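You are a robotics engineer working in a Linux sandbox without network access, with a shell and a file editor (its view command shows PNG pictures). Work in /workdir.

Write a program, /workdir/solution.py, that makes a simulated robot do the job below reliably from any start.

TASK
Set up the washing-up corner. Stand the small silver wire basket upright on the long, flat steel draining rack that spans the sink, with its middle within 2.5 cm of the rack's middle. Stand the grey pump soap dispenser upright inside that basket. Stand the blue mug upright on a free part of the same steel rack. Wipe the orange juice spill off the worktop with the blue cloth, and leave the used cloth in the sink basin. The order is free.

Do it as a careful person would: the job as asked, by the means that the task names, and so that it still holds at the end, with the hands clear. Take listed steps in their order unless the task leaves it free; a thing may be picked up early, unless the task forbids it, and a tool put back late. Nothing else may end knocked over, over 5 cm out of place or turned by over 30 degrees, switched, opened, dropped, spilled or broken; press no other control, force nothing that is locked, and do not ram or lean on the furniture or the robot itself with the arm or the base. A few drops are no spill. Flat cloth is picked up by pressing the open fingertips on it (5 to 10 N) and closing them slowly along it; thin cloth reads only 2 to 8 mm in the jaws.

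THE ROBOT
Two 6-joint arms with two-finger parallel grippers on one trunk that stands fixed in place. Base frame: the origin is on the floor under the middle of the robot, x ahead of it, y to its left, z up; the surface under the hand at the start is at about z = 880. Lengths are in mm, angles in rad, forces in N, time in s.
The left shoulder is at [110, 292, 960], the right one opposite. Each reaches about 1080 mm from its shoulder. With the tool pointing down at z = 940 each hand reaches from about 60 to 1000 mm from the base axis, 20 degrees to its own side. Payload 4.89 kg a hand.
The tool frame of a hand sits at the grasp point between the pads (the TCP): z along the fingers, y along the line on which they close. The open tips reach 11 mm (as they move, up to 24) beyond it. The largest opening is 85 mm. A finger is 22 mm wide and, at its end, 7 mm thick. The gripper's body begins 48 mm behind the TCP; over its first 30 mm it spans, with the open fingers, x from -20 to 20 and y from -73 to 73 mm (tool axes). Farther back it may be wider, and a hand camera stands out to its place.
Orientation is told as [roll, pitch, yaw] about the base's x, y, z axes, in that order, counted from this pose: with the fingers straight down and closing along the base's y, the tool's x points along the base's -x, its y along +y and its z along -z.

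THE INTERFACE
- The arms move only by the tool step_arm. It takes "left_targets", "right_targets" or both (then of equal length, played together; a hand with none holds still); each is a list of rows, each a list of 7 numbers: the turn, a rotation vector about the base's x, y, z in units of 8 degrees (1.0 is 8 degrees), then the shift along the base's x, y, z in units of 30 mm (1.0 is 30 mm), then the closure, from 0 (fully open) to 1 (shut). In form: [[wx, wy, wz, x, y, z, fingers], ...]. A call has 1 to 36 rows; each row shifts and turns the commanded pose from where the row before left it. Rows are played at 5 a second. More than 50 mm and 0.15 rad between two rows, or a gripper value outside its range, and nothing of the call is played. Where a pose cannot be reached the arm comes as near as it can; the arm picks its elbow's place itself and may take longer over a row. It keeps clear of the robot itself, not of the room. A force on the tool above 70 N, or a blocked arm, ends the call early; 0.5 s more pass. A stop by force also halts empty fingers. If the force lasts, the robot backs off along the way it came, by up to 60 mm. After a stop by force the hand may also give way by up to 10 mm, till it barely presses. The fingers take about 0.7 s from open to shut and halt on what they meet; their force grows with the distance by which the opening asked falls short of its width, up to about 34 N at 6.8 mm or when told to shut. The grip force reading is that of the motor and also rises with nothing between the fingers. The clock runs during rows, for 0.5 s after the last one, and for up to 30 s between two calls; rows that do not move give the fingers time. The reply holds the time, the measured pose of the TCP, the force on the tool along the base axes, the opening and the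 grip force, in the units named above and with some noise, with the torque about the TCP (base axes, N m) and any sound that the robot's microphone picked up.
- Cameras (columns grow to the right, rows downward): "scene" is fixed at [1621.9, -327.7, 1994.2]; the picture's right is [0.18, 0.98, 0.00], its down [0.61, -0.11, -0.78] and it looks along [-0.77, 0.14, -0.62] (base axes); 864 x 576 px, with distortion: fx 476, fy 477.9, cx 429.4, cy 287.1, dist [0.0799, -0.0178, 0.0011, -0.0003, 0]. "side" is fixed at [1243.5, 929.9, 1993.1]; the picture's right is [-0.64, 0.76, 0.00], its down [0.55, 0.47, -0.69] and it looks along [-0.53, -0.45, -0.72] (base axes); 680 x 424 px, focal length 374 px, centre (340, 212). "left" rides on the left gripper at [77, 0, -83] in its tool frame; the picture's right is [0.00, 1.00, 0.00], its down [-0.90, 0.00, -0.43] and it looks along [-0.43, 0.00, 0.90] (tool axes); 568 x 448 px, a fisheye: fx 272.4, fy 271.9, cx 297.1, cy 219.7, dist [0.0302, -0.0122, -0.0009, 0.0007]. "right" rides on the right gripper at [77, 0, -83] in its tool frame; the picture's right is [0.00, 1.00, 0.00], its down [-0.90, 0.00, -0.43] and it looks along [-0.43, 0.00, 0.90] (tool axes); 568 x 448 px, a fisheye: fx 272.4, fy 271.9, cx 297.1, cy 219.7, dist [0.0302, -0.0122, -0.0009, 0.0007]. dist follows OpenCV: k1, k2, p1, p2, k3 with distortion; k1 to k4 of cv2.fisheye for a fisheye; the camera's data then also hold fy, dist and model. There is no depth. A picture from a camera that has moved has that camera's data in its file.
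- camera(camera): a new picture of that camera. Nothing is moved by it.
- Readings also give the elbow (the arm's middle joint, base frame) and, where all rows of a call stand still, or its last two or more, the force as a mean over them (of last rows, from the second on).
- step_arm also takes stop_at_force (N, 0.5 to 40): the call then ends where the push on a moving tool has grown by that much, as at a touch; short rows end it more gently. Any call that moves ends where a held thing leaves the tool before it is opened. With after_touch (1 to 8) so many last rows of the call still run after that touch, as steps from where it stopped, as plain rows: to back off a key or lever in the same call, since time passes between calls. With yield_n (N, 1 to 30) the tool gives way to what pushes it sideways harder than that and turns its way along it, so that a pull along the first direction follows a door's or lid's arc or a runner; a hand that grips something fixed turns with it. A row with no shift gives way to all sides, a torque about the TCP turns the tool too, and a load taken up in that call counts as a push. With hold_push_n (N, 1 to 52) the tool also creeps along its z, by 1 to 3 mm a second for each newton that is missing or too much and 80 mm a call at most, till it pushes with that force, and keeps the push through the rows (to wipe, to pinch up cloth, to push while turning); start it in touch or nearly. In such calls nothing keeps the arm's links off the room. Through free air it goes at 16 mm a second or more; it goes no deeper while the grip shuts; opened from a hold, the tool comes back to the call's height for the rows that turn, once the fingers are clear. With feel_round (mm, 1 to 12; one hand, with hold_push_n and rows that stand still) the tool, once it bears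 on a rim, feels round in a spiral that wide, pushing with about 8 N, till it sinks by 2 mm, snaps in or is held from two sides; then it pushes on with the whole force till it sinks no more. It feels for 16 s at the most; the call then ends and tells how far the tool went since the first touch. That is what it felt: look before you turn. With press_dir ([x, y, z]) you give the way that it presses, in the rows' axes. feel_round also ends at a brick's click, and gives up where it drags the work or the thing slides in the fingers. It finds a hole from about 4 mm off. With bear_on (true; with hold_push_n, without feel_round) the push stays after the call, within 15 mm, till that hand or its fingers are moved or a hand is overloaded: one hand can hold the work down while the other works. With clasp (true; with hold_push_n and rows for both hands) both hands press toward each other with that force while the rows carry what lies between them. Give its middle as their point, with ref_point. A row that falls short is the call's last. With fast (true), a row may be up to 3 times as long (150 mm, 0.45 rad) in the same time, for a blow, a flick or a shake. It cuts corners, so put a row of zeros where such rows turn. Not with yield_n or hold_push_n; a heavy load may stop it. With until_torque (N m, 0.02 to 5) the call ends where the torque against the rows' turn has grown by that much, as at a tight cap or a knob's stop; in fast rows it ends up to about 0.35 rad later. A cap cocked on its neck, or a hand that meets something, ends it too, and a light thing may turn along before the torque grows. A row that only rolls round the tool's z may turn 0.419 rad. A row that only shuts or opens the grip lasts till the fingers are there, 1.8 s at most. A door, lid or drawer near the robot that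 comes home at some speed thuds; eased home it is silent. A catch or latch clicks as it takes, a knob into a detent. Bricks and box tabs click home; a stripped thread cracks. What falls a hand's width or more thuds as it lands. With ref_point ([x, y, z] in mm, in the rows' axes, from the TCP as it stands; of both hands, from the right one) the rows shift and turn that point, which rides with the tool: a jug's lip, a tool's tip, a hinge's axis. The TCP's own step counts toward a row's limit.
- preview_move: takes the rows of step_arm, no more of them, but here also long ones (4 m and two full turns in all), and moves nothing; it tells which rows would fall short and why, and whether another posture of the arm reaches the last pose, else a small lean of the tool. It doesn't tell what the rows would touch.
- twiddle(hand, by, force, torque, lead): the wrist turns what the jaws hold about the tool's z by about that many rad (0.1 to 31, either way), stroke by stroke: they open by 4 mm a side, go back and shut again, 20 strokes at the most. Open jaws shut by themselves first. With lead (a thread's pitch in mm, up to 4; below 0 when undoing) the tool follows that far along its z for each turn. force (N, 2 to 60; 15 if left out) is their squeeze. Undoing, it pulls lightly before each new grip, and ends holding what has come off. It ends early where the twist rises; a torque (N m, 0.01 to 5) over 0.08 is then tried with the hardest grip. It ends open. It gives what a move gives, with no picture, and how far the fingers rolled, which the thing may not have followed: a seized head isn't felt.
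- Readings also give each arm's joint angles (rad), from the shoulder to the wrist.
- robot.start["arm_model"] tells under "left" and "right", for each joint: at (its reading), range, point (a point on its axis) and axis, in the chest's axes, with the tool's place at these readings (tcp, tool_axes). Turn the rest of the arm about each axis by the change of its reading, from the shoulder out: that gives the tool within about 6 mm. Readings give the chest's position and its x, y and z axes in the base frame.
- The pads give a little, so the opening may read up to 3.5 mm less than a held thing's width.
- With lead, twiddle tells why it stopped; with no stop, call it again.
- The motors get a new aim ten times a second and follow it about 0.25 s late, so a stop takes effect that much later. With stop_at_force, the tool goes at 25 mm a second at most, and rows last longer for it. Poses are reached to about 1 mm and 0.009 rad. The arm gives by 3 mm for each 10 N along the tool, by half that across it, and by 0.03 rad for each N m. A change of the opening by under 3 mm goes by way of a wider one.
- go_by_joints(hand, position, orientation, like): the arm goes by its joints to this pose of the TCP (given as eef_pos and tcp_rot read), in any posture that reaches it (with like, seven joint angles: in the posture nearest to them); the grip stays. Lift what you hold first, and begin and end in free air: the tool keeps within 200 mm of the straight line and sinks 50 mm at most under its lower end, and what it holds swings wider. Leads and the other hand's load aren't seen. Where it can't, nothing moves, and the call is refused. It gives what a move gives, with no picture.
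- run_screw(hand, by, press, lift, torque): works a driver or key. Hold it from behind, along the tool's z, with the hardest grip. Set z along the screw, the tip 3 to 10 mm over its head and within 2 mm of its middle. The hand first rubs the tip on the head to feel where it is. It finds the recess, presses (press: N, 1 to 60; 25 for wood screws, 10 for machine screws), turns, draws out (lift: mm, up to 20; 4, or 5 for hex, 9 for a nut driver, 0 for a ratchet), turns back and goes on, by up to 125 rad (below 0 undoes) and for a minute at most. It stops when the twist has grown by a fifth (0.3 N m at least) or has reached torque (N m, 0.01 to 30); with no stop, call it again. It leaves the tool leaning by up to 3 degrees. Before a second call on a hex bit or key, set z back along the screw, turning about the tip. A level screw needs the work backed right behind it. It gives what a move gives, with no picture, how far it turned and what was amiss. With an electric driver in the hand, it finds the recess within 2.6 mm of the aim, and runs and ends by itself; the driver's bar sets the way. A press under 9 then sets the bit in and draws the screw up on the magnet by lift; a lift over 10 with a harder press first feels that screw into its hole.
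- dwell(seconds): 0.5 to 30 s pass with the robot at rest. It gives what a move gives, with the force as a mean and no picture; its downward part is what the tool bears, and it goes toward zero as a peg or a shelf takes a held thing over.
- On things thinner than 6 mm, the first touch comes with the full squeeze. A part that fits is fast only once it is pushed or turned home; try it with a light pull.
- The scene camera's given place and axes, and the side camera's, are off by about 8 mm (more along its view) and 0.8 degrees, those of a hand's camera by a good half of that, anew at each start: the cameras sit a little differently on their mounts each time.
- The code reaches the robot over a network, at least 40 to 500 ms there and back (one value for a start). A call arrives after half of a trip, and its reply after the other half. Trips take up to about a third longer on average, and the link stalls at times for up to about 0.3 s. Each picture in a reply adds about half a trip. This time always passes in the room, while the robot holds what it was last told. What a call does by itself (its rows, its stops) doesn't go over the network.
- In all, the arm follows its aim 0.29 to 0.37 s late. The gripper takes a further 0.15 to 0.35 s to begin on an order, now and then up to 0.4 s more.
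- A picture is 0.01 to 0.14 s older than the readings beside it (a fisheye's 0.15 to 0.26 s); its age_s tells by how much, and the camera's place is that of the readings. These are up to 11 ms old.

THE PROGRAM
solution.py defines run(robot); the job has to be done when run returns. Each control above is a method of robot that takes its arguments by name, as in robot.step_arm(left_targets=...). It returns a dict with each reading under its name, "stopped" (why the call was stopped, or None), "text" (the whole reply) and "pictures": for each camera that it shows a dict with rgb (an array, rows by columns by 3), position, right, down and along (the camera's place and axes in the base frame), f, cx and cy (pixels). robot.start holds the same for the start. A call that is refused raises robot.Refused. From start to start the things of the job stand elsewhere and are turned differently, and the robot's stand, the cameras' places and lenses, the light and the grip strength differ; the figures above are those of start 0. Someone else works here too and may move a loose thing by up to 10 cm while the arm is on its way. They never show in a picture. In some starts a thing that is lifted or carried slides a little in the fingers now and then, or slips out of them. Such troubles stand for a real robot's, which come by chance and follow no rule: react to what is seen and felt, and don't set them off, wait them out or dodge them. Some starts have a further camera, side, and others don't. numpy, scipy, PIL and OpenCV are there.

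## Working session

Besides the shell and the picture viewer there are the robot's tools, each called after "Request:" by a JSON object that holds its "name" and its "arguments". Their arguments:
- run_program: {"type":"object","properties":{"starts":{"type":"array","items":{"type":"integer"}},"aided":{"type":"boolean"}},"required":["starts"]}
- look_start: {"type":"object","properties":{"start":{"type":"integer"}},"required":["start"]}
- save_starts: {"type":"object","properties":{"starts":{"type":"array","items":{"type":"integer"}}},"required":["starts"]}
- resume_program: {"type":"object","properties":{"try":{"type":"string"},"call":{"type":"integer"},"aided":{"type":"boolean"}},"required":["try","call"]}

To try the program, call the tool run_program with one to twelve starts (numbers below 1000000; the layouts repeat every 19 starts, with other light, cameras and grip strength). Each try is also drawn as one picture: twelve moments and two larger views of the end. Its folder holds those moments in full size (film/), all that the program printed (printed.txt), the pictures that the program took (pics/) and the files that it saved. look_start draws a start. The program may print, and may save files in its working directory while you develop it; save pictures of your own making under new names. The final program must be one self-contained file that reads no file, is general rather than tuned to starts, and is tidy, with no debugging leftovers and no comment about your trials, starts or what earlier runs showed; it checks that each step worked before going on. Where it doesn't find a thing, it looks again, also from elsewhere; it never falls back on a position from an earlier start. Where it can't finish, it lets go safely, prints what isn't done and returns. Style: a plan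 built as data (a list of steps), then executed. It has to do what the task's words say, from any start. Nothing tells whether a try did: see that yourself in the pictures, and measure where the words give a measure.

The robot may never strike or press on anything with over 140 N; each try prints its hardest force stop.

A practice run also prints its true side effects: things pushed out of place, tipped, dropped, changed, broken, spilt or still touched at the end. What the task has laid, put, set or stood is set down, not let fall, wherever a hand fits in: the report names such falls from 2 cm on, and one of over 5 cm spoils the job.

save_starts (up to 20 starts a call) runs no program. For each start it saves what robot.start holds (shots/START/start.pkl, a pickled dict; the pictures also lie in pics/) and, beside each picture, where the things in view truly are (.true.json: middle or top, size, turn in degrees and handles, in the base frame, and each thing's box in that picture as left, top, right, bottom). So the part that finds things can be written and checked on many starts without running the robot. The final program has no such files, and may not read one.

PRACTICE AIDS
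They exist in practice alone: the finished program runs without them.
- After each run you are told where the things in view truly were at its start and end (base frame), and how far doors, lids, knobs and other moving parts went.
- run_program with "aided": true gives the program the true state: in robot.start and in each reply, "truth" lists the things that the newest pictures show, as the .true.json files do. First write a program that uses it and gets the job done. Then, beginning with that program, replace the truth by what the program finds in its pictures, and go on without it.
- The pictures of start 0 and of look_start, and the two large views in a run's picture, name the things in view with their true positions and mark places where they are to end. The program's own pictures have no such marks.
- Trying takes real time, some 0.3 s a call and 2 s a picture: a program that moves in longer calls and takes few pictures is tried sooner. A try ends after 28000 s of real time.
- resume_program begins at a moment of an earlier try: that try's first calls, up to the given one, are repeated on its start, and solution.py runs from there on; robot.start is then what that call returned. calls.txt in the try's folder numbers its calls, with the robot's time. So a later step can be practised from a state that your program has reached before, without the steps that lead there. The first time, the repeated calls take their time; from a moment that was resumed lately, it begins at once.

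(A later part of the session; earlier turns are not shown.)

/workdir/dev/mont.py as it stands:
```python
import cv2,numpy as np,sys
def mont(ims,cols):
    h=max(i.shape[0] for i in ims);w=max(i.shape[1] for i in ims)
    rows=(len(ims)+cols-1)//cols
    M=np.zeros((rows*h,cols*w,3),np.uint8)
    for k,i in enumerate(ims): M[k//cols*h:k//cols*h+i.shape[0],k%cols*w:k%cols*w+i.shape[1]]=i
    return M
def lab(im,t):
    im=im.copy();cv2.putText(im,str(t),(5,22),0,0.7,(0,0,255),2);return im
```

View /workdir/v/a.png

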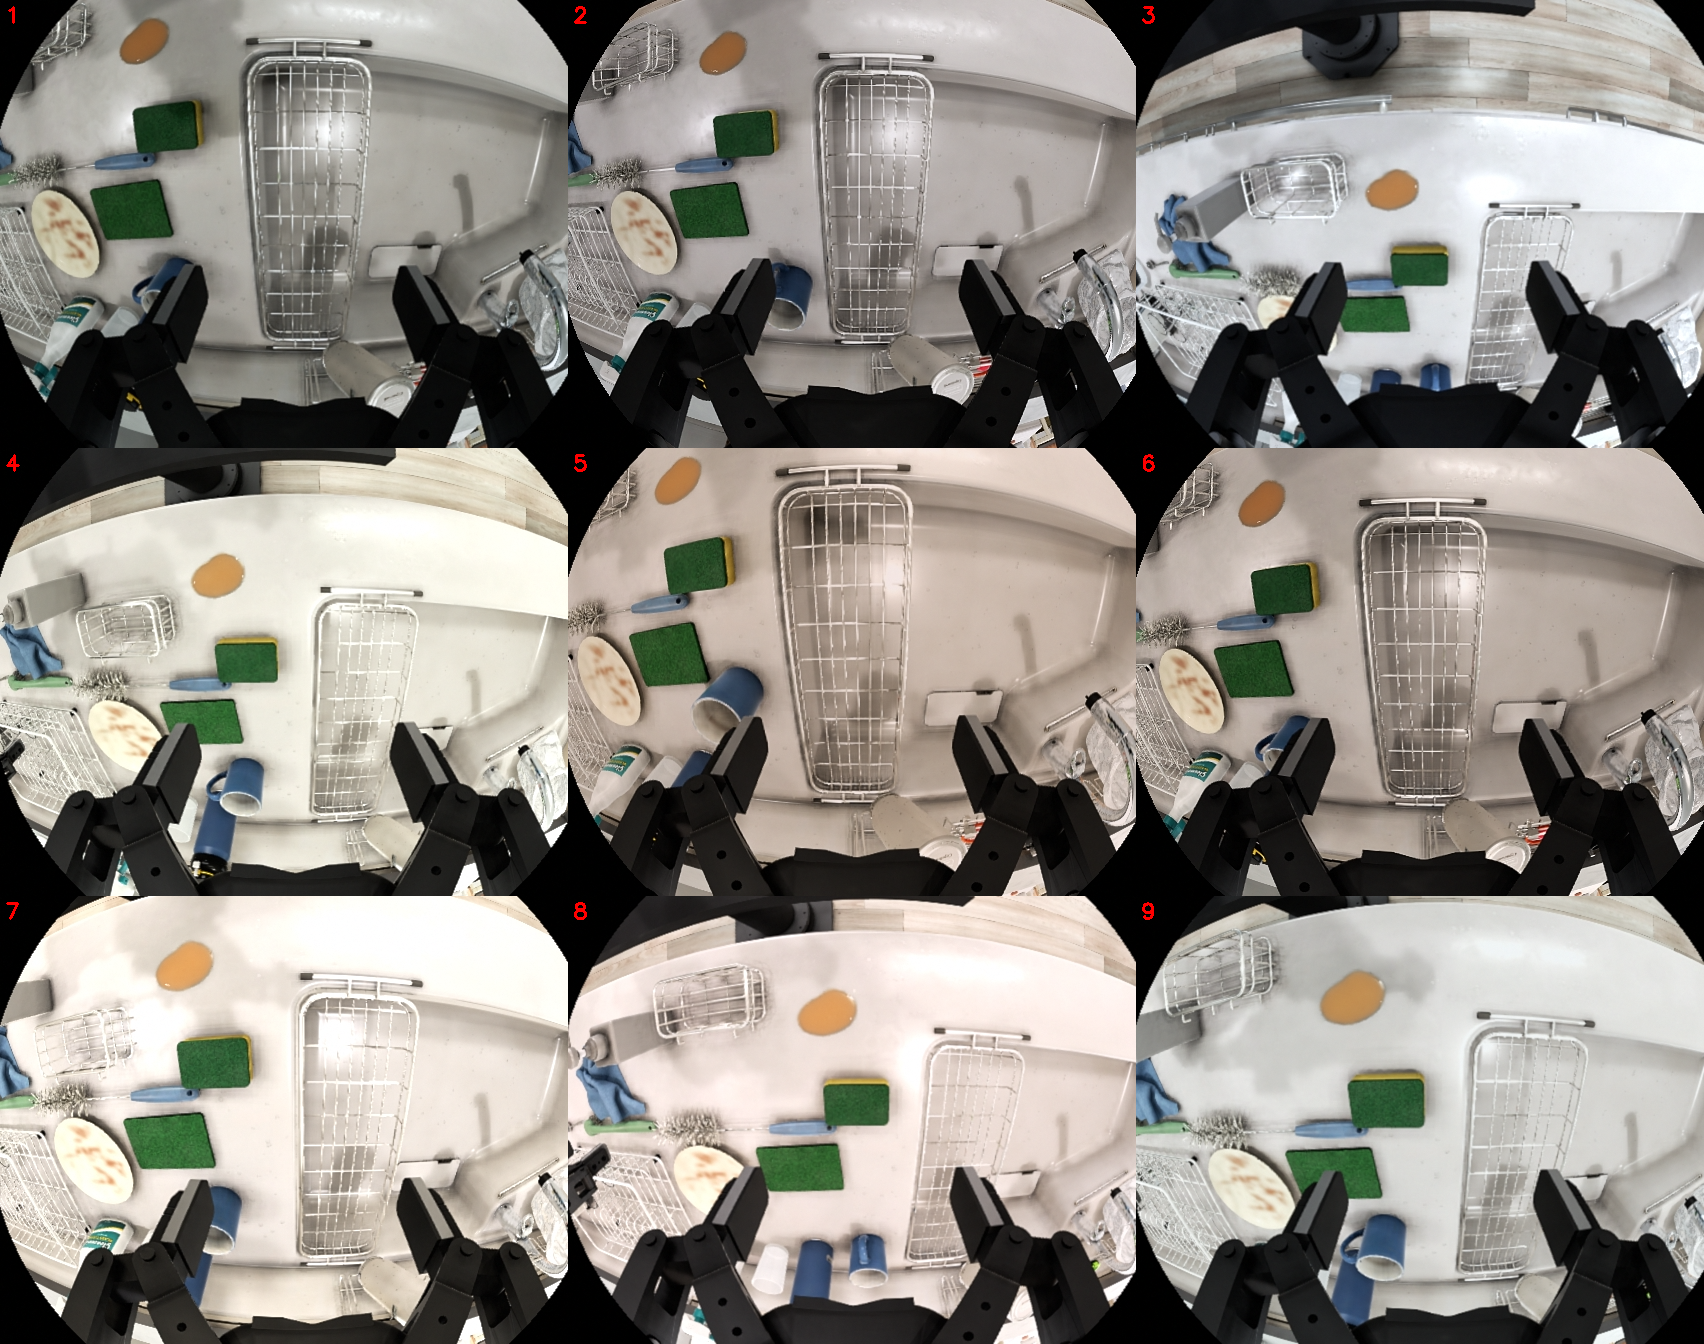

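View /workdir/v/b.png

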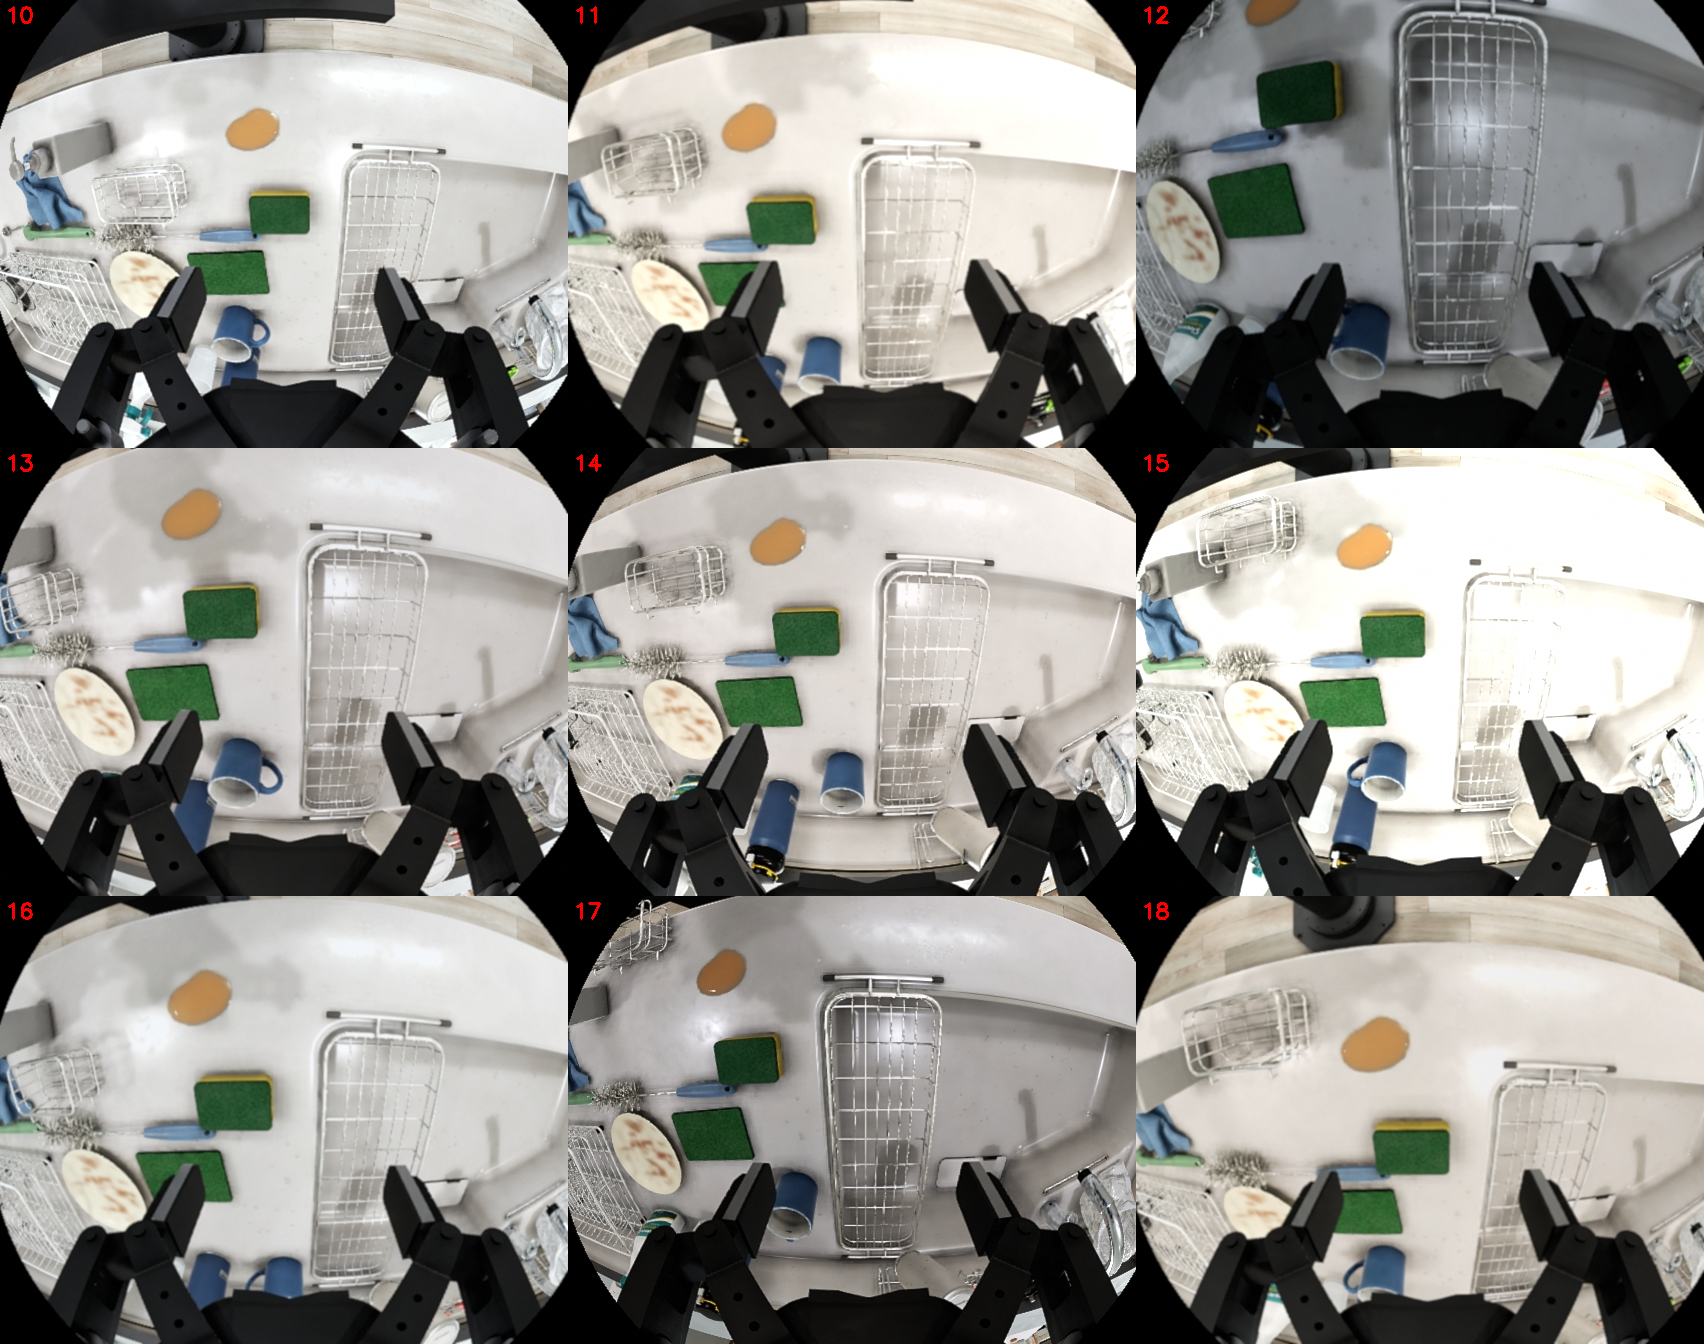

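```bash
cd /workdir; python3 -c "
import sys;sys.path.insert(0,'dev')
from mont import *
cv2.imwrite('v/a.png',mont([lab(cv2.imread(f'shots/{s}/pics/000_scene.png'),s) for s in (3,4,7,13,11,17)],2))
im=cv2.imread('shots/0/pics/000_side.png');
im2=cv2.imread('shots/4/pics/000_scene.png');
cv2.imwrite('v/b.png',cv2.resize(im[120:424,150:560],None,fx=3.5,fy=3.5,interpolation=cv2.INTER_CUBIC))
"
```

```text
(no output)
```

View /workdir/v/a.png

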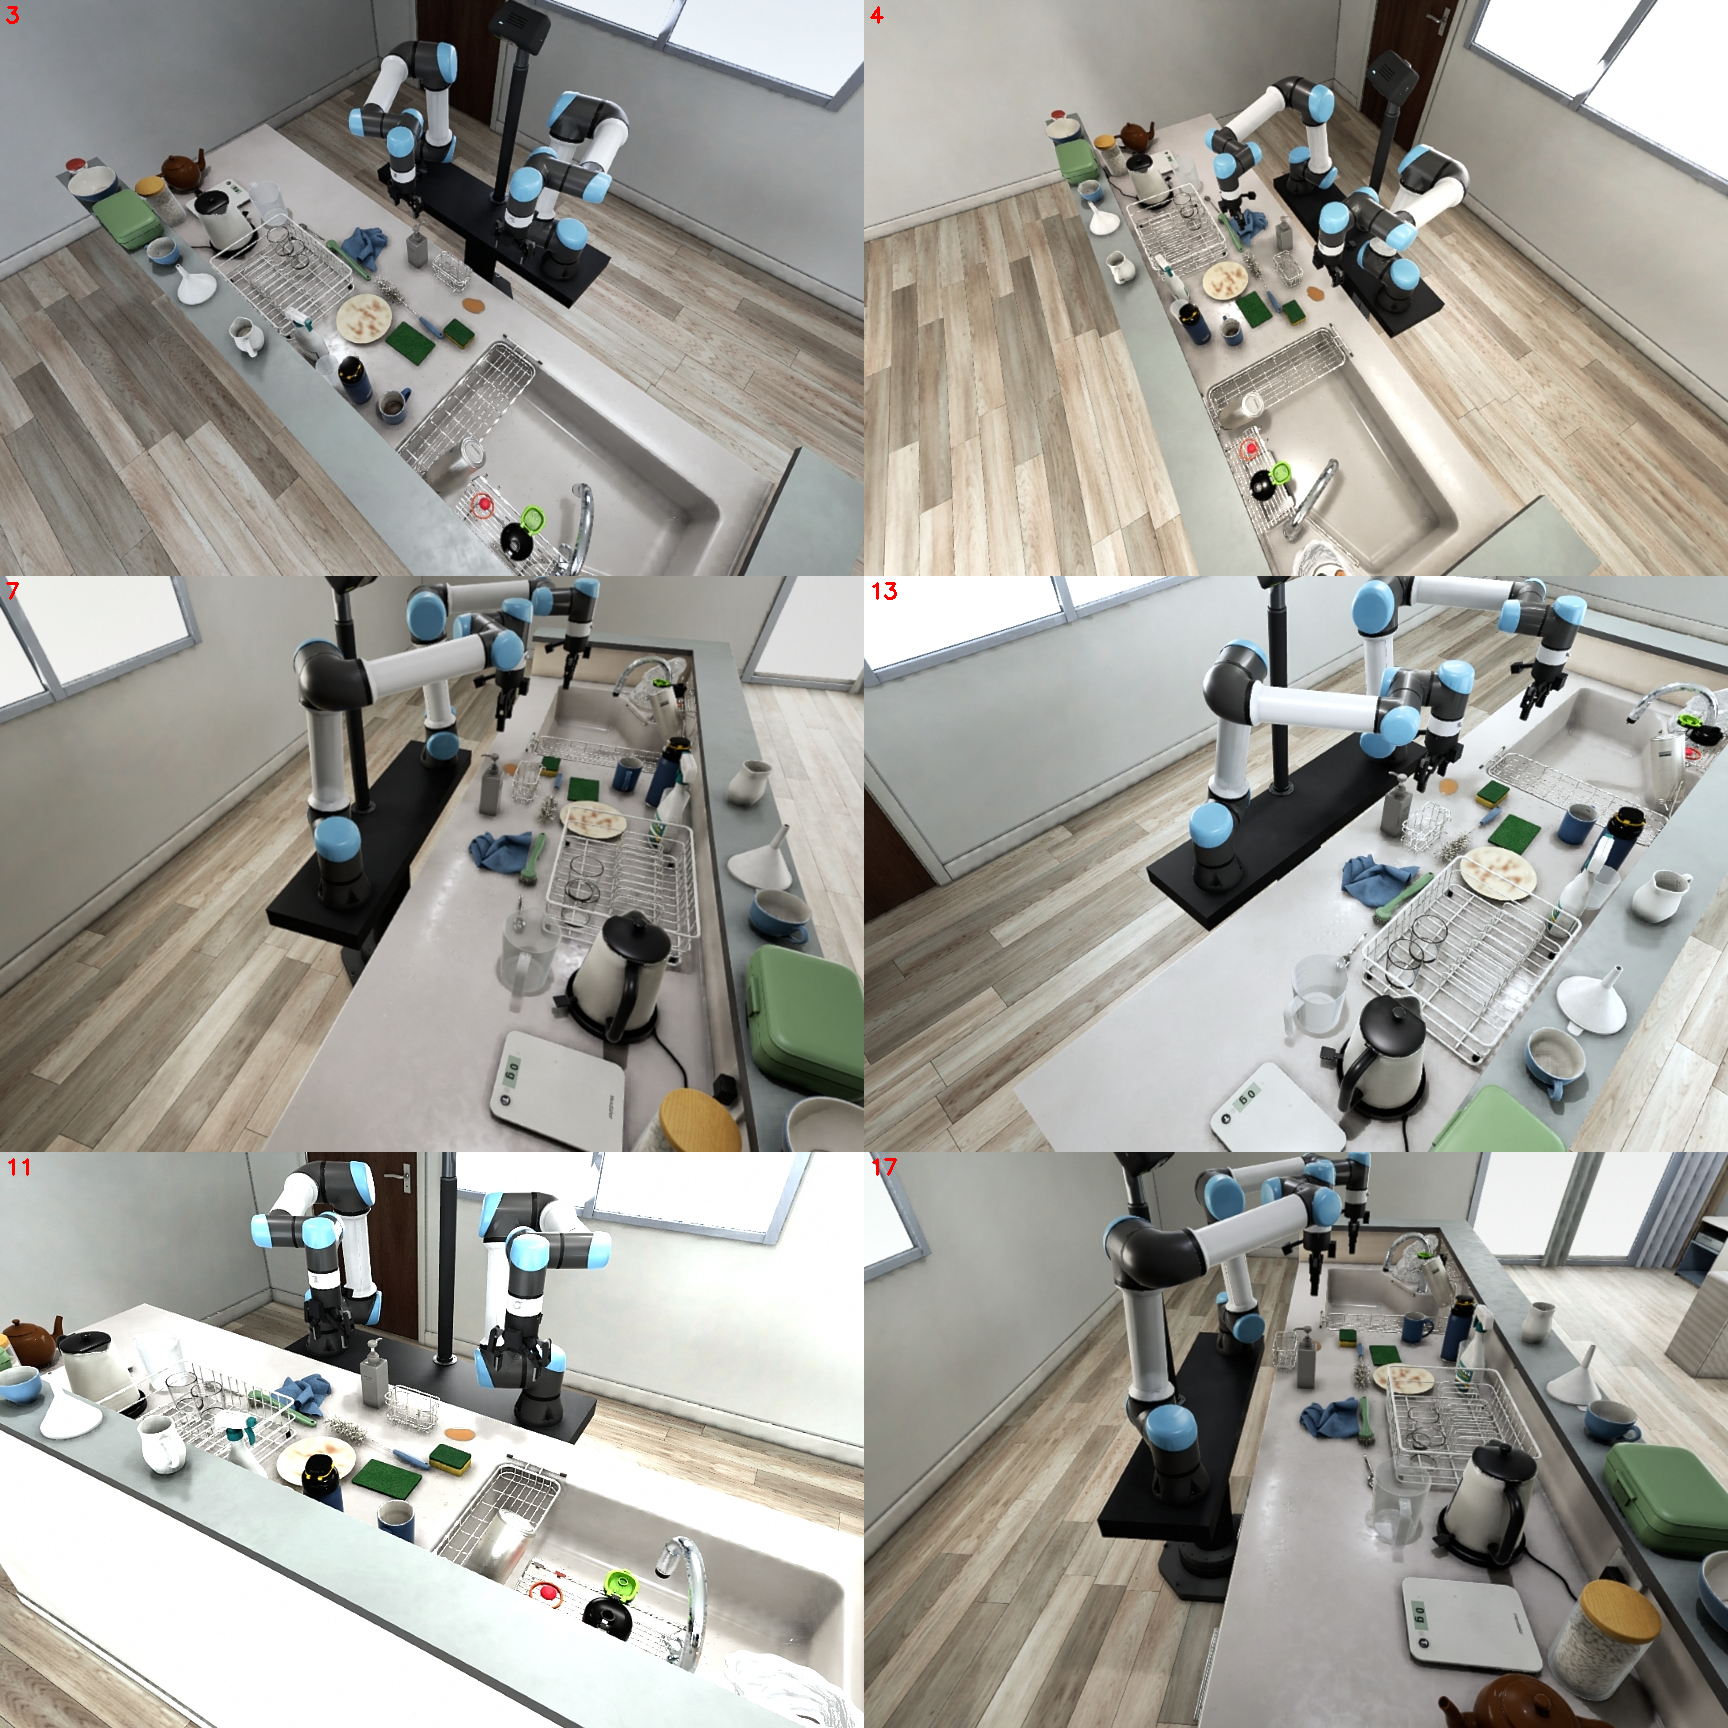

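View /workdir/v/b.png

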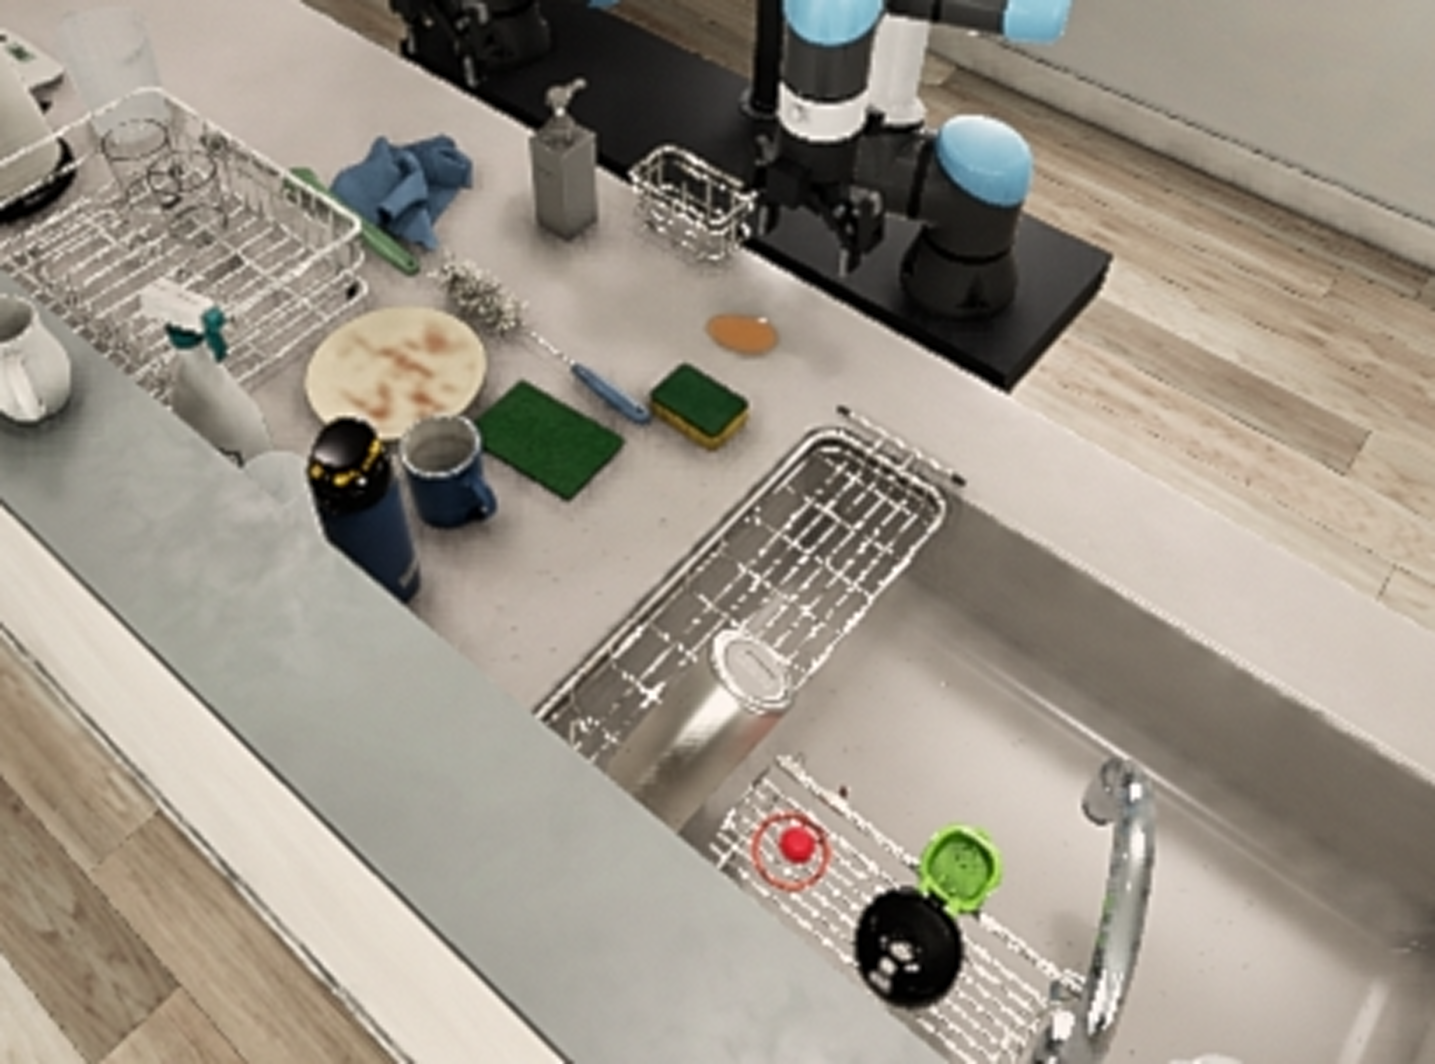

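```bash
cd /workdir; python3 - <<'E' | sed 's/\.0\b//g'
import json,glob
T={}
for s in [0,1,2,6,7,8,9,10,11,12,13,15,16,17]:
    for f in glob.glob(f'shots/{s}/pics/*.true.json'):
        for t in json.load(open(f))['things']:
            t.pop('box',None);T.setdefault(t['name'],t)
for n,t in T.items():
    if n in('dish cloth','wire sponge basket','sponge','mug','soap dispenser','dish brush','bottle brush','side plate','scouring pad','tumbler','dish rack'):continue
    print(t)
E
```

```text
{'name': 'wire draining rack', 'top': [687, 545, 849], 'size': [140, 480], 'yaw': -90}
{'name': 'sink', 'top': [590, 880, 683], 'size': [440, 250], 'yaw': -90}
{'name': 'soap pump', 'centre': [366, 20, 1073], 'handles': [[370, 20, 1081]], 'moves': 'slides', 'axis': [0, 0, -1], 'now': -0, 'shut_open': [0, 12]}
{'name': 'pump collar', 'centre': [370, 20, 973], 'size': [33, 31, 159], 'yaw': -90, 'tilt': 0, 'foot_top_z': [894, 1053]}
{'name': 'spray bottle trigger', 'centre': [879, 66, 1105], 'handles': [[877, 73, 1100]], 'moves': 'turns', 'axis': [-0.98, -0.17, 0], 'pivot': [879, 62, 1128], 'now': -0, 'shut_open': [0, 20]}
{'name': 'steel flask', 'centre': [867, 630, 1021], 'size': [78, 76, 189], 'yaw': -89, 'tilt': 145, 'foot_top_z': [913, 1129]}
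{'name': 'outer shelf hook', 'centre': [837, 708, 1036], 'handles': [[838, 709, 1042]], 'moves': 'slides', 'axis': [0, -1, 0], 'now': 0, 'shut_open': [0, -15]}
{'name': 'inner shelf hook', 'centre': [837, 748, 1036], 'handles': [[838, 749, 1042]], 'moves': 'slides', 'axis': [0, -1, 0], 'now': 0, 'shut_open': [0, -40]}
{'name': 'spout seal', 'centre': [878, 743, 1027], 'size': [28, 28, 11], 'yaw': -90, 'tilt': 0, 'foot_top_z': [1022, 1033]}
{'name': 'sealing ring', 'centre': [885, 741, 1024], 'size': [57, 57, 5], 'yaw': -90, 'tilt': 0, 'foot_top_z': [1022, 1027]}
{'name': 'yellow cover release button', 'centre': [844, 237, 1078], 'handles': [[841, 236, 1078]], 'moves': 'slides', 'axis': [0.94, 0.34, 0], 'now': -0, 'shut_open': [0, 3]}
{'name': 'yellow spout cover', 'centre': [878, 249, 1097], 'handles': [[850, 239, 1092]], 'moves': 'turns', 'axis': [-0.34, 0.94, 0], 'pivot': [906, 259, 1090], 'now': -0, 'shut_open': [0, 176]}
{'name': 'spray bottle', 'centre': [885, 30, 1015], 'size': [111, 58, 270], 'yaw': -80, 'tilt': 0, 'foot_top_z': [880, 1150]}
{'name': 'bottle holder', 'centre': [929, 593, 981], 'handles': [[926, 554, 996]], 'moves': 'slides', 'axis': [0, -1, 0], 'now': 0.1, 'shut_open': [0, 350]}
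```

```bash
cd /workdir; cat > dev/base.py <<'E'
import pickle, numpy as np, cv2
from scipy.spatial.transform import Rotation as Rot
DOWN=np.diag([-1.,1.,-1.])
def ori(yaw=0,pitch=0,roll=0):
    return Rot.from_euler('xyz',np.radians([roll,pitch,yaw])).as_matrix()@DOWN
class Arm:
    def __init__(s,robot,side):
        s.r=robot;s.side=side;s.g=0.;s.read(robot.start);s.p=s.mp.copy();s.R=s.mR.copy()
    def read(s,o):
        s.o=o
        s.mp=np.array(o[s.side+'_eef_pos'],float);s.mR=Rot.from_euler('xyz',o[s.side+'_tcp_rot']).as_matrix()@DOWN
        s.F=np.array(o[s.side+'_contact_force']);s.w=o[s.side+'_grip_width']
    def rows(s,p,R,g,step,turn):
        d=np.array(p,float)-s.p;w=Rot.from_matrix(R@s.R.T).as_rotvec()
        n=int(max(1,np.ceil(np.linalg.norm(d)/step),np.ceil(np.linalg.norm(w)/turn)))
        s.p=np.array(p,float);s.R=R;s.g=g
        return [[*(w/n/np.radians(8)),*(d/n/30),g]]*n
    def go(s,p=None,R=None,g=None,step=40,turn=.13,hold=0,**k):
        rows=s.rows(s.p if p is None else p,s.R if R is None else R,s.g if g is None else g,step,turn)
        rows+= [[0]*6+[s.g]]*hold
        while rows:
            o=s.r.step_arm(**{s.side+'_targets':[list(map(float,r)) for r in rows[:36]]},**k);rows=rows[36:]
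            s.read(o)
            if o['stopped']:
                print('STOP',o['stopped']);s.p=s.mp.copy();s.R=s.mR.copy();break
        print(s.side,'t',o['time'],'cmd',s.p.round(1),'at',s.mp,o[s.side+'_tcp_rot'],'F',s.F,'T',o[s.side+'_ft_torque'],'w',s.w,o[s.side+'_grasp_force'],'pics',list(o.get('pictures',{})))
        return o
    def snap(s,name,cam=None):
        o=s.r.camera(camera=cam or s.side)
        pic=o['pictures'][cam or s.side]
        pickle.dump(dict(pic=pic,p=s.mp,R=s.mR,truth=o.get('truth')),open(name+'.pkl','wb'))
        return o
def campose(c,R):
    return np.array(c,float)-R@np.array([77,0,-83.])
E
cat dev/base.py > solution.py; cat >> solution.py <<'E'
def run(robot):
    L=Arm(robot,'left');Rr=Arm(robot,'right')
    o=Rr.go([400,-450,1250]);print(o['text']);print(o.keys())
    T={t['name']:t for t in robot.start['truth']} if isinstance(robot.start['truth'],list) else robot.start['truth']
    print(type(robot.start['truth']),list(T))
    L.go([450,400,1250])
    k=[0]
    def view(c,yaw,pitch):
        R=ori(yaw,pitch);L.go(campose(c,R),R,hold=2);o=L.snap('e%02d'%k[0]);k[0]+=1
        if k[0]==1: print(o['text'],o.keys())
    b=np.array([435,83,884])
    # camera straight down: pitch +25 brings the camera axis vertical
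    view([435,83,1250],0,25)
    view([435,110,1160],0,25)
    view([435,200,1130],0,25)
    view([350,160,1130],0,0)
    view([435,250,1130],-90,0)
    view([435,250,1130],-90,-20)
    view([435,250,1070],-90,-30)
    L.go([435,200,1250],ori(0))
    view([370,-30,1300],0,25)
    view([280,-30,1300],0,0)
    view([450,-230,1250],0,25)
    view([600,250,1300],0,10)
    view([700,250,1250],0,15)
    view([686,495,1300],0,25)
    view([500,495,1150],0,25)
    view([686,495,1150],0,25)
    view([800,495,1150],0,15)
    view([550,750,1250],0,15)
    print(robot.preview_move(left_targets=[[0,0,0,0,0,-15,0]])['text'])
E
```

```text
(no output)
```

Request:
{"name": "run_program", "arguments": {"starts": [4], "aided": true}}

```text
start 4: the program ran to its end; ended at 49 s after 38 calls; force stops 0; side effects: bottle holder was changed; picture: runs/002_start4/film.png
truly, at the start (base frame, mm): wire sponge basket top [435.0, 83.0, 884.0], turned -90.0 degrees; wire draining rack top [686.0, 495.0, 849.0], turned -90.0 degrees; soap dispenser middle [370.0, -30.0, 959.0], turned -90.0 degrees; mug middle [770.0, 252.0, 927.0], turned -90.0 degrees; dish cloth middle [449.0, -234.0, 896.0], its own corners [[412.0, -189.0, 881.0], [379.0, -265.0, 881.0], [521.0, -283.0, 881.0], [525.0, -113.0, 892.0]], 29% lying open; sink top [590.0, 830.0, 683.0], turned -90.0 degrees; soap pump middle [366.0, -30.0, 1073.0], slid to -0.0 (shut 0.0, open 12.0); pump collar middle [370.0, -30.0, 973.0], turned -90.0 degrees; dish brush middle [557.0, -230.0, 900.0], turned -91.0 degrees; side plate middle [690.0, 10.0, 890.0], turned -90.0 degrees; bottle brush middle [553.0, 100.0, 912.0], turned -90.0 degrees; sponge middle [510.0, 300.0, 896.0]; tumbler middle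 [692.0, -350.0, 950.0], turned -90.0 degrees; spray bottle trigger middle [879.0, 16.0, 1105.0], turned to -0.0 degrees (shut 0.0, open 20.0); dish rack middle [775.0, -310.0, 943.0], turned -90.0 degrees; spray bottle middle [885.0, -20.0, 1015.0], turned -80.0 degrees
truly, at the end (base frame, mm): wire sponge basket top [435.0, 83.0, 884.0], turned -90.0 degrees; wire draining rack top [686.0, 495.0, 849.0], turned -90.0 degrees; soap dispenser middle [370.0, -30.0, 959.0], turned -90.0 degrees; mug middle [770.0, 252.0, 927.0], turned -90.0 degrees; dish cloth middle [449.0, -234.0, 896.0], its own corners [[412.0, -189.0, 881.0], [379.0, -265.0, 881.0], [521.0, -283.0, 881.0], [525.0, -113.0, 892.0]], 29% lying open; sink top [590.0, 830.0, 683.0], turned -90.0 degrees; tap spout middle [773.0, 884.0, 1063.0], turned to 0.0 degrees (shut 0.0, open -50.0); green spout cover middle [830.0, 797.0, 1057.0], turned to 175.9 degrees (shut 0.0, open 176.0); inner shelf hook middle [836.0, 698.0, 1036.0], slid to 0.0 (shut 0.0, open -40.0); outer shelf hook middle [836.0, 658.0, 1036.0], slid to 0.0 (shut 0.0, open -15.0); flask lid with green cover middle [889.0, 796.0, 1044.0], turned -91.0 degrees; tap lever middle [823.0, 903.0, 966.0], turned to -0.0 degrees (shut 0.0, open 28.0); spout seal middle [878.0, 693.0, 1027.0], turned -90.0 degrees; wire drying shelf top [905.0, 765.0, 1022.0], turned -90.0 degrees; sealing ring middle [884.0, 691.0, 1024.0], turned -90.0 degrees; tap temperature hub middle [848.0, 913.0, 958.0], turned to 0.0 degrees (shut -25.0, open 35.0)
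truly, parts that move: soap pump slides from 0 (shut) to 12 (open) mm: -0 at the start, -0 to -0 on the way, -0 at the end; spray bottle trigger turns from 0 (shut) to 20 (open) degrees: -0 at the start, -0 to -0 on the way, -0 at the end; yellow cover release button slides from 0 (shut) to 3 (open) mm: -0 at the start, -0 to -0 on the way, -0 at the end; yellow spout cover turns from 0 (shut) to 176 (open) degrees: -0 at the start, -0 to -0 on the way, -0 at the end; outer shelf hook slides from 0 (shut) to -15 (open) mm: 0 at the start, 0 to 0 on the way, 0 at the end; inner shelf hook slides from 0 (shut) to -40 (open) mm: 0 at the start, 0 to 0 on the way, 0 at the end; bottle holder slides from 0 (shut) to 350 (open) mm: 0.1 at the start, 0.1 to 30 on the way, 30 at the end; green spout cover turns from 0 (shut) to 176 (open) degrees: 175.9 at the start, 175.9 to 175.9 on the way, 175.9 at the end
ures'])
left t 8.8 cmd [ 469.7  110.  1052.2] at [ 468.3  109.9 1050.7] [-0.002, 0.434, 0.0] F [ 0.4  0.2 -0.9] T [-0.03, 0.02, -0.03] w 84.9 0.1 pics []
left t 10.6 cmd [ 469.7  200.  1022.2] at [ 467.7  199.9 1022.6] [-0.002, 0.434, 0.0] F [-0.2  0.7 -0.2] T [0.0, -0.03, 0.0] w 84.9 0.0 pics []
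left t 12.6 cmd [ 427.  160. 1047.] at [ 425.   159.9 1047.2] [0.002, -0.002, 0.0] F [-0.6  0.4  0.7] T [0.03, 0.01, 0.02] w 84.9 0.0 pics []
left t 16.5 cmd [ 435.  173. 1047.] at [ 434.1  173.5 1047.1] [-0.002, -0.002, -1.573] F [1.  0.4 0.3] T [-0.01, 0.01, -0.02] w 84.9 0.1 pics []
left t 18.3 cmd [ 435.   149.3 1078.3] at [ 433.8  149.9 1079.1] [0.0, -0.351, -1.573] F [-0.6 -0.4 -0.2] T [0.0, -0.01, 0.02] w 84.9 0.1 pics []
left t 19.9 cmd [ 435.   141.8 1036.6] at [ 434.2  141.6 1037. ] [0.0, -0.522, -1.574] F [-0.5  0.  -0.2] T [0.03, -0.02, 0.05] w 84.9 0.1 pics []
left t 23.4 cmd [ 435.  200. 1250.] at [ 436.   201.  1249.1] [-0.002, -0.003, 0.0] F [-0.3  0.9  0.9] T [-0.01, -0.01, -0.01] w 84.9 0.0 pics []
left t 25.7 cmd [ 404.7  -30.  1192.2] at [ 405.5  -28.8 1191.7] [0.002, 0.436, 0.002] F [-0.5  0.7  0.3] T [0.03, 0.0, 0.03] w 84.9 0.0 pics []
left t 27.7 cmd [ 357.  -30. 1217.] at [ 357.9  -29.  1217.1] [-0.001, 0.0, 0.002] F [ 0.9 -0.2 -0.6] T [0.01, -0.01, 0.03] w 84.9 0.0 pics []
left t 30.1 cmd [ 484.7 -230.  1142.2] at [ 466.5 -199.9 1151.2] [-0.004, 0.37, -0.002] F [-0.3  0.3  0.8] T [0.0, 0.04, -0.01] w 84.9 0.1 pics []
left t 34.0 cmd [ 661.4  250.  1204.9] at [ 642.7  277.7 1215.8] [-0.002, 0.115, -0.002] F [-0.1 -0.2  0.2] T [0.01, 0.02, 0.02] w 84.9 0.0 pics []
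left t 35.8 cmd [ 752.9  250.  1149.9] at [ 734.   278.2 1160.4] [0.002, 0.196, 0.0] F [0.  0.5 1.2] T [0.02, -0.01, -0.01] w 84.9 0.1 pics []
left t 38.4 cmd [ 720.7  495.  1192.2] at [ 700.7  523.5 1204. ] [0.001, 0.372, 0.0] F [-0.7 -0.1  0.1] T [0.01, -0.01, 0.01] w 84.9 0.0 pics []
left t 40.9 cmd [ 534.7  495.  1042.2] at [ 517.   522.5 1052.4] [-0.002, 0.377, 0.0] F [-0.2  0.  -0.2] T [0.01, 0.02, 0.0] w 84.9 0.2 pics []
left t 43.0 cmd [ 720.7  495.  1042.2] at [ 701.6  522.8 1053.4] [-0.002, 0.377, 0.0] F [ 0.2 -0.4 -0.4] T [0.03, -0.01, 0.01] w 84.9 0.0 pics []
left t 45.1 cmd [ 852.9  495.  1049.9] at [ 829.6  524.  1084. ] [0.072, 0.145, 0.065] F [-28.2   1.3  38.7] T [2.14, -1.37, 1.49] w 86.0 1.3 pics []
left t 48.3 cmd [ 602.9  750.  1149.9] at [ 583.1  779.2 1160. ] [0.0, 0.199, 0.0] F [-0.3  0.  -0.2] T [0.02, 0.04, -0.01] w 85.0 0.0 pics []
every row is in reach
```

```bash
cd /workdir; ls runs/002_start4 runs/002_start4/pics | head -60; head -50 runs/002_start4/printed.txt | cut -c1-400; cat runs/002_start4/calls.txt | head -30 | cut -c1-200
```

```text
runs/002_start4:
calls.txt
e00.pkl
e01.pkl
e02.pkl
e03.pkl
e04.pkl
e05.pkl
e06.pkl
e07.pkl
e08.pkl
e09.pkl
e10.pkl
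e11.pkl
e12.pkl
e13.pkl
e14.pkl
e15.pkl
e16.pkl
film
film.png
pics
printed.txt
solution.py

runs/002_start4/pics:
000_left.json
000_left.png
000_right.json
000_right.png
000_scene.json
000_scene.png
000_side.json
000_side.png
005_left.json
005_left.png
007_left.json
007_left.png
009_left.json
009_left.png
012_left.json
012_left.png
014_left.json
014_left.png
017_left.json
017_left.png
019_left.json
019_left.png
023_left.json
023_left.png
025_left.json
025_left.png
028_left.json
028_left.png
030_left.json
030_left.png
033_left.json
033_left.png
035_left.json
035_left.png
right t 2.9 cmd [ 400. -450. 1250.] at [ 403.1 -449.8 1250.2] [0.004, -0.003, 0.0] F [-0.6  0.6  0.1] T [0.0, 0.0, 0.03] w 85.3 0.2 pics []
time: 2.9
left_eef_pos: [416.3, 375.2, 1207.3]
left_tcp_rot: [0.0, 0.0, 0.0]
left_contact_force: [0.4, -0.4, -0.1]
left_ft_torque: [0.01, 0.0, -0.01]
left_grip_width: 84.9
left_grasp_force: 0.2
left_joint angles: [-0.258, -0.356, 0.0, 1.693, 1.337, 1.571, -0.258]
left_elbow: [-84.2, 375.0, 1357.0]
right_eef_pos: [403.1, -449.8, 1250.2]
right_tcp_rot: [0.004, -0.003, 0.0]
right_contact_force: [-0.6, 0.6, 0.1]
right_ft_torque: [0.0, 0.0, 0.03]
right_grip_width: 85.3
right_grasp_force: 0.2
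right_joint angles: [-0.489, -0.365, 0.0, 1.583, 1.22, 1.567, -0.49]
right_elbow: [-70.8, -342.6, 1359.0]
right joints allow a turn about the tool's z of: [3.491, -2.443]
chest position: [0.1, 0.1, 960.1]
chest axes: [[1.0, -0.0001, 0.0], [0.0001, 1.0, 0.0], [0.0, 0.0, 1.0]]
dict_keys(['stopped', 'text', 'time', 'left_eef_pos', 'left_tcp_rot', 'left_contact_force', 'left_ft_torque', 'left_grip_width', 'left_grasp_force', 'left_joint angles', 'left_elbow', 'right_eef_pos', 'right_tcp_rot', 'right_contact_force', 'right_ft_torque', 'right_grip_width', 'right_grasp_force', 'right_joint angles', 'right_elbow', "right joints allow a turn about the tool's z of", 'chest posi
<class 'list'> ['wire sponge basket', 'wire draining rack', 'soap dispenser', 'mug', 'dish cloth', 'sink', 'soap pump', 'pump collar', 'dish brush', 'side plate', 'bottle brush', 'sponge', 'tumbler', 'spray bottle trigger', 'dish rack', 'spray bottle']
left t 4.0 cmd [ 450.  400. 1250.] at [ 449.6  401.2 1250.6] [-0.002, 0.0, 0.0] F [-0.3  1.  -0.2] T [0.0, 0.07, 0.02] w 84.9 0.1 pics []
left t 7.0 cmd [ 469.7   83.  1142.2] at [ 468.1   82.1 1142.5] [-0.002, 0.434, 0.0] F [0.7 0.7 0. ] T [0.01, 0.0, 0.01] w 84.9 0.1 pics []
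taken dict_keys(['stopped', 'text', 'taken', 'truth', 'pictures'])
left t 8.8 cmd [ 469.7  110.  1052.2] at [ 468.3  109.9 1050.7] [-0.002, 0.434, 0.0] F [ 0.4  0.2 -0.9] T [-0.03, 0.02, -0.03] w 84.9 0.1 pics []
left t 10.6 cmd [ 469.7  200.  1022.2] at [ 467.7  199.9 1022.6] [-0.002, 0.434, 0.0] F [-0.2  0.7 -0.2] T [0.0, -0.03, 0.0] w 84.9 0.0 pics []
left t 12.6 cmd [ 427.  160. 1047.] at [ 425.   159.9 1047.2] [0.002, -0.002, 0.0] F [-0.6  0.4  0.7] T [0.03, 0.01, 0.02] w 84.9 0.0 pics []
left t 16.5 cmd [ 435.  173. 1047.] at [ 434.1  173.5 1047.1] [-0.002, -0.002, -1.573] F [1.  0.4 0.3] T [-0.01, 0.01, -0.02] w 84.9 0.1 pics []
left t 18.3 cmd [ 435.   149.3 1078.3] at [ 433.8  149.9 1079.1] [0.0, -0.351, -1.573] F [-0.6 -0.4 -0.2] T [0.0, -0.01, 0.02] w 84.9 0.1 pics []
left t 19.9 cmd [ 435.   141.8 1036.6] at [ 434.2  141.6 1037. ] [0.0, -0.522, -1.574] F [-0.5  0.  -0.2] T [0.03, -0.02, 0.05] w 84.9 0.1 pics []
left t 23.4 cmd [ 435.  200. 1250.] at [ 436.   201.  1249.1] [-0.002, -0.003, 0.0] F [-0.3  0.9  0.9] T [-0.01, -0.01, -0.01] w 84.9 0.0 pics []
left t 25.7 cmd [ 404.7  -30.  1192.2] at [ 405.5  -28.8 1191.7] [0.002, 0.436, 0.002] F [-0.5  0.7  0.3] T [0.03, 0.0, 0.03] w 84.9 0.0 pics []
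left t 27.7 cmd [ 357.  -30. 1217.] at [ 357.9  -29.  1217.1] [-0.001, 0.0, 0.002] F [ 0.9 -0.2 -0.6] T [0.01, -0.01, 0.03] w 84.9 0.0 pics []
left t 30.1 cmd [ 484.7 -230.  1142.2] at [ 466.5 -199.9 1151.2] [-0.004, 0.37, -0.002] F [-0.3  0.3  0.8] T [0.0, 0.04, -0.01] w 84.9 0.1 pics []
left t 34.0 cmd [ 661.4  250.  1204.9] at [ 642.7  277.7 1215.8] [-0.002, 0.115, -0.002] F [-0.1 -0.2  0.2] T [0.01, 0.02, 0.02] w 84.9 0.0 pics []
left t 35.8 cmd [ 752.9  250.  1149.9] at [ 734.   278.2 1160.4] [0.002, 0.196, 0.0] F [0.  0.5 1.2] T [0.02, -0.01, -0.01] w 84.9 0.1 pics []
left t 38.4 cmd [ 720.7  495.  1192.2] at [ 700.7  523.5 1204. ] [0.001, 0.372, 0.0] F [-0.7 -0.1  0.1] T [0.01, -0.01, 0.01] w 84.9 0.0 pics []
left t 40.9 cmd [ 534.7  495.  1042.2] at [ 517.   522.5 1052.4] [-0.002, 0.377, 0.0] F [-0.2  0.  -0.2] T [0.01, 0.02, 0.0] w 84.9 0.2 pics []
left t 43.0 cmd [ 720.7  495.  1042.2] at [ 701.6  522.8 1053.4] [-0.002, 0.377, 0.0] F [ 0.2 -0.4 -0.4] T [0.03, -0.01, 0.01] w 84.9 0.0 pics []
left t 45.1 cmd [ 852.9  495.  1049.9] at [ 829.6  524.  1084. ] [0.072, 0.145, 0.065] F [-28.2   1.3  38.7] T [2.14, -1.37, 1.49] w 86.0 1.3 pics []
left t 48.3 cmd [ 602.9  750.  1149.9] at [ 583.1  779.2 1160. ] [0.0, 0.199, 0.0] F [-0.3  0.  -0.2] T [0.02, 0.04, -0.01] w 85.0 0.0 pics []
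every row is in reach
1 2.9 s step_arm
2 4.0 s step_arm
3 7.0 s step_arm
4 7.0 s camera
5 8.8 s step_arm
6 8.9 s camera
7 10.6 s step_arm
8 10.7 s camera
9 12.6 s step_arm
10 12.7 s camera
11 16.5 s step_arm
12 16.6 s camera
13 18.3 s step_arm
14 18.4 s camera
15 19.9 s step_arm
16 20.0 s camera
17 23.4 s step_arm
18 25.7 s step_arm
19 25.8 s camera
20 27.7 s step_arm
21 27.8 s camera
22 30.1 s step_arm
23 30.1 s camera
24 34.0 s step_arm
25 34.0 s camera
26 35.8 s step_arm
27 35.9 s camera
28 38.4 s step_arm
29 38.5 s camera
30 40.9 s step_arm
```

```bash
cd /workdir; python3 -c "
import sys,pickle;sys.path.insert(0,'dev')
from mont import *
g=lambda k:lab(pickle.load(open(f'runs/002_start4/e{k:02d}.pkl','rb'))['pic']['rgb'][...,::-1],k)
cv2.imwrite('v/a.png',mont([g(k) for k in range(9)],3))
cv2.imwrite('v/b.png',mont([g(k) for k in range(9,17)],3))
"
```

```text
(no output)
```

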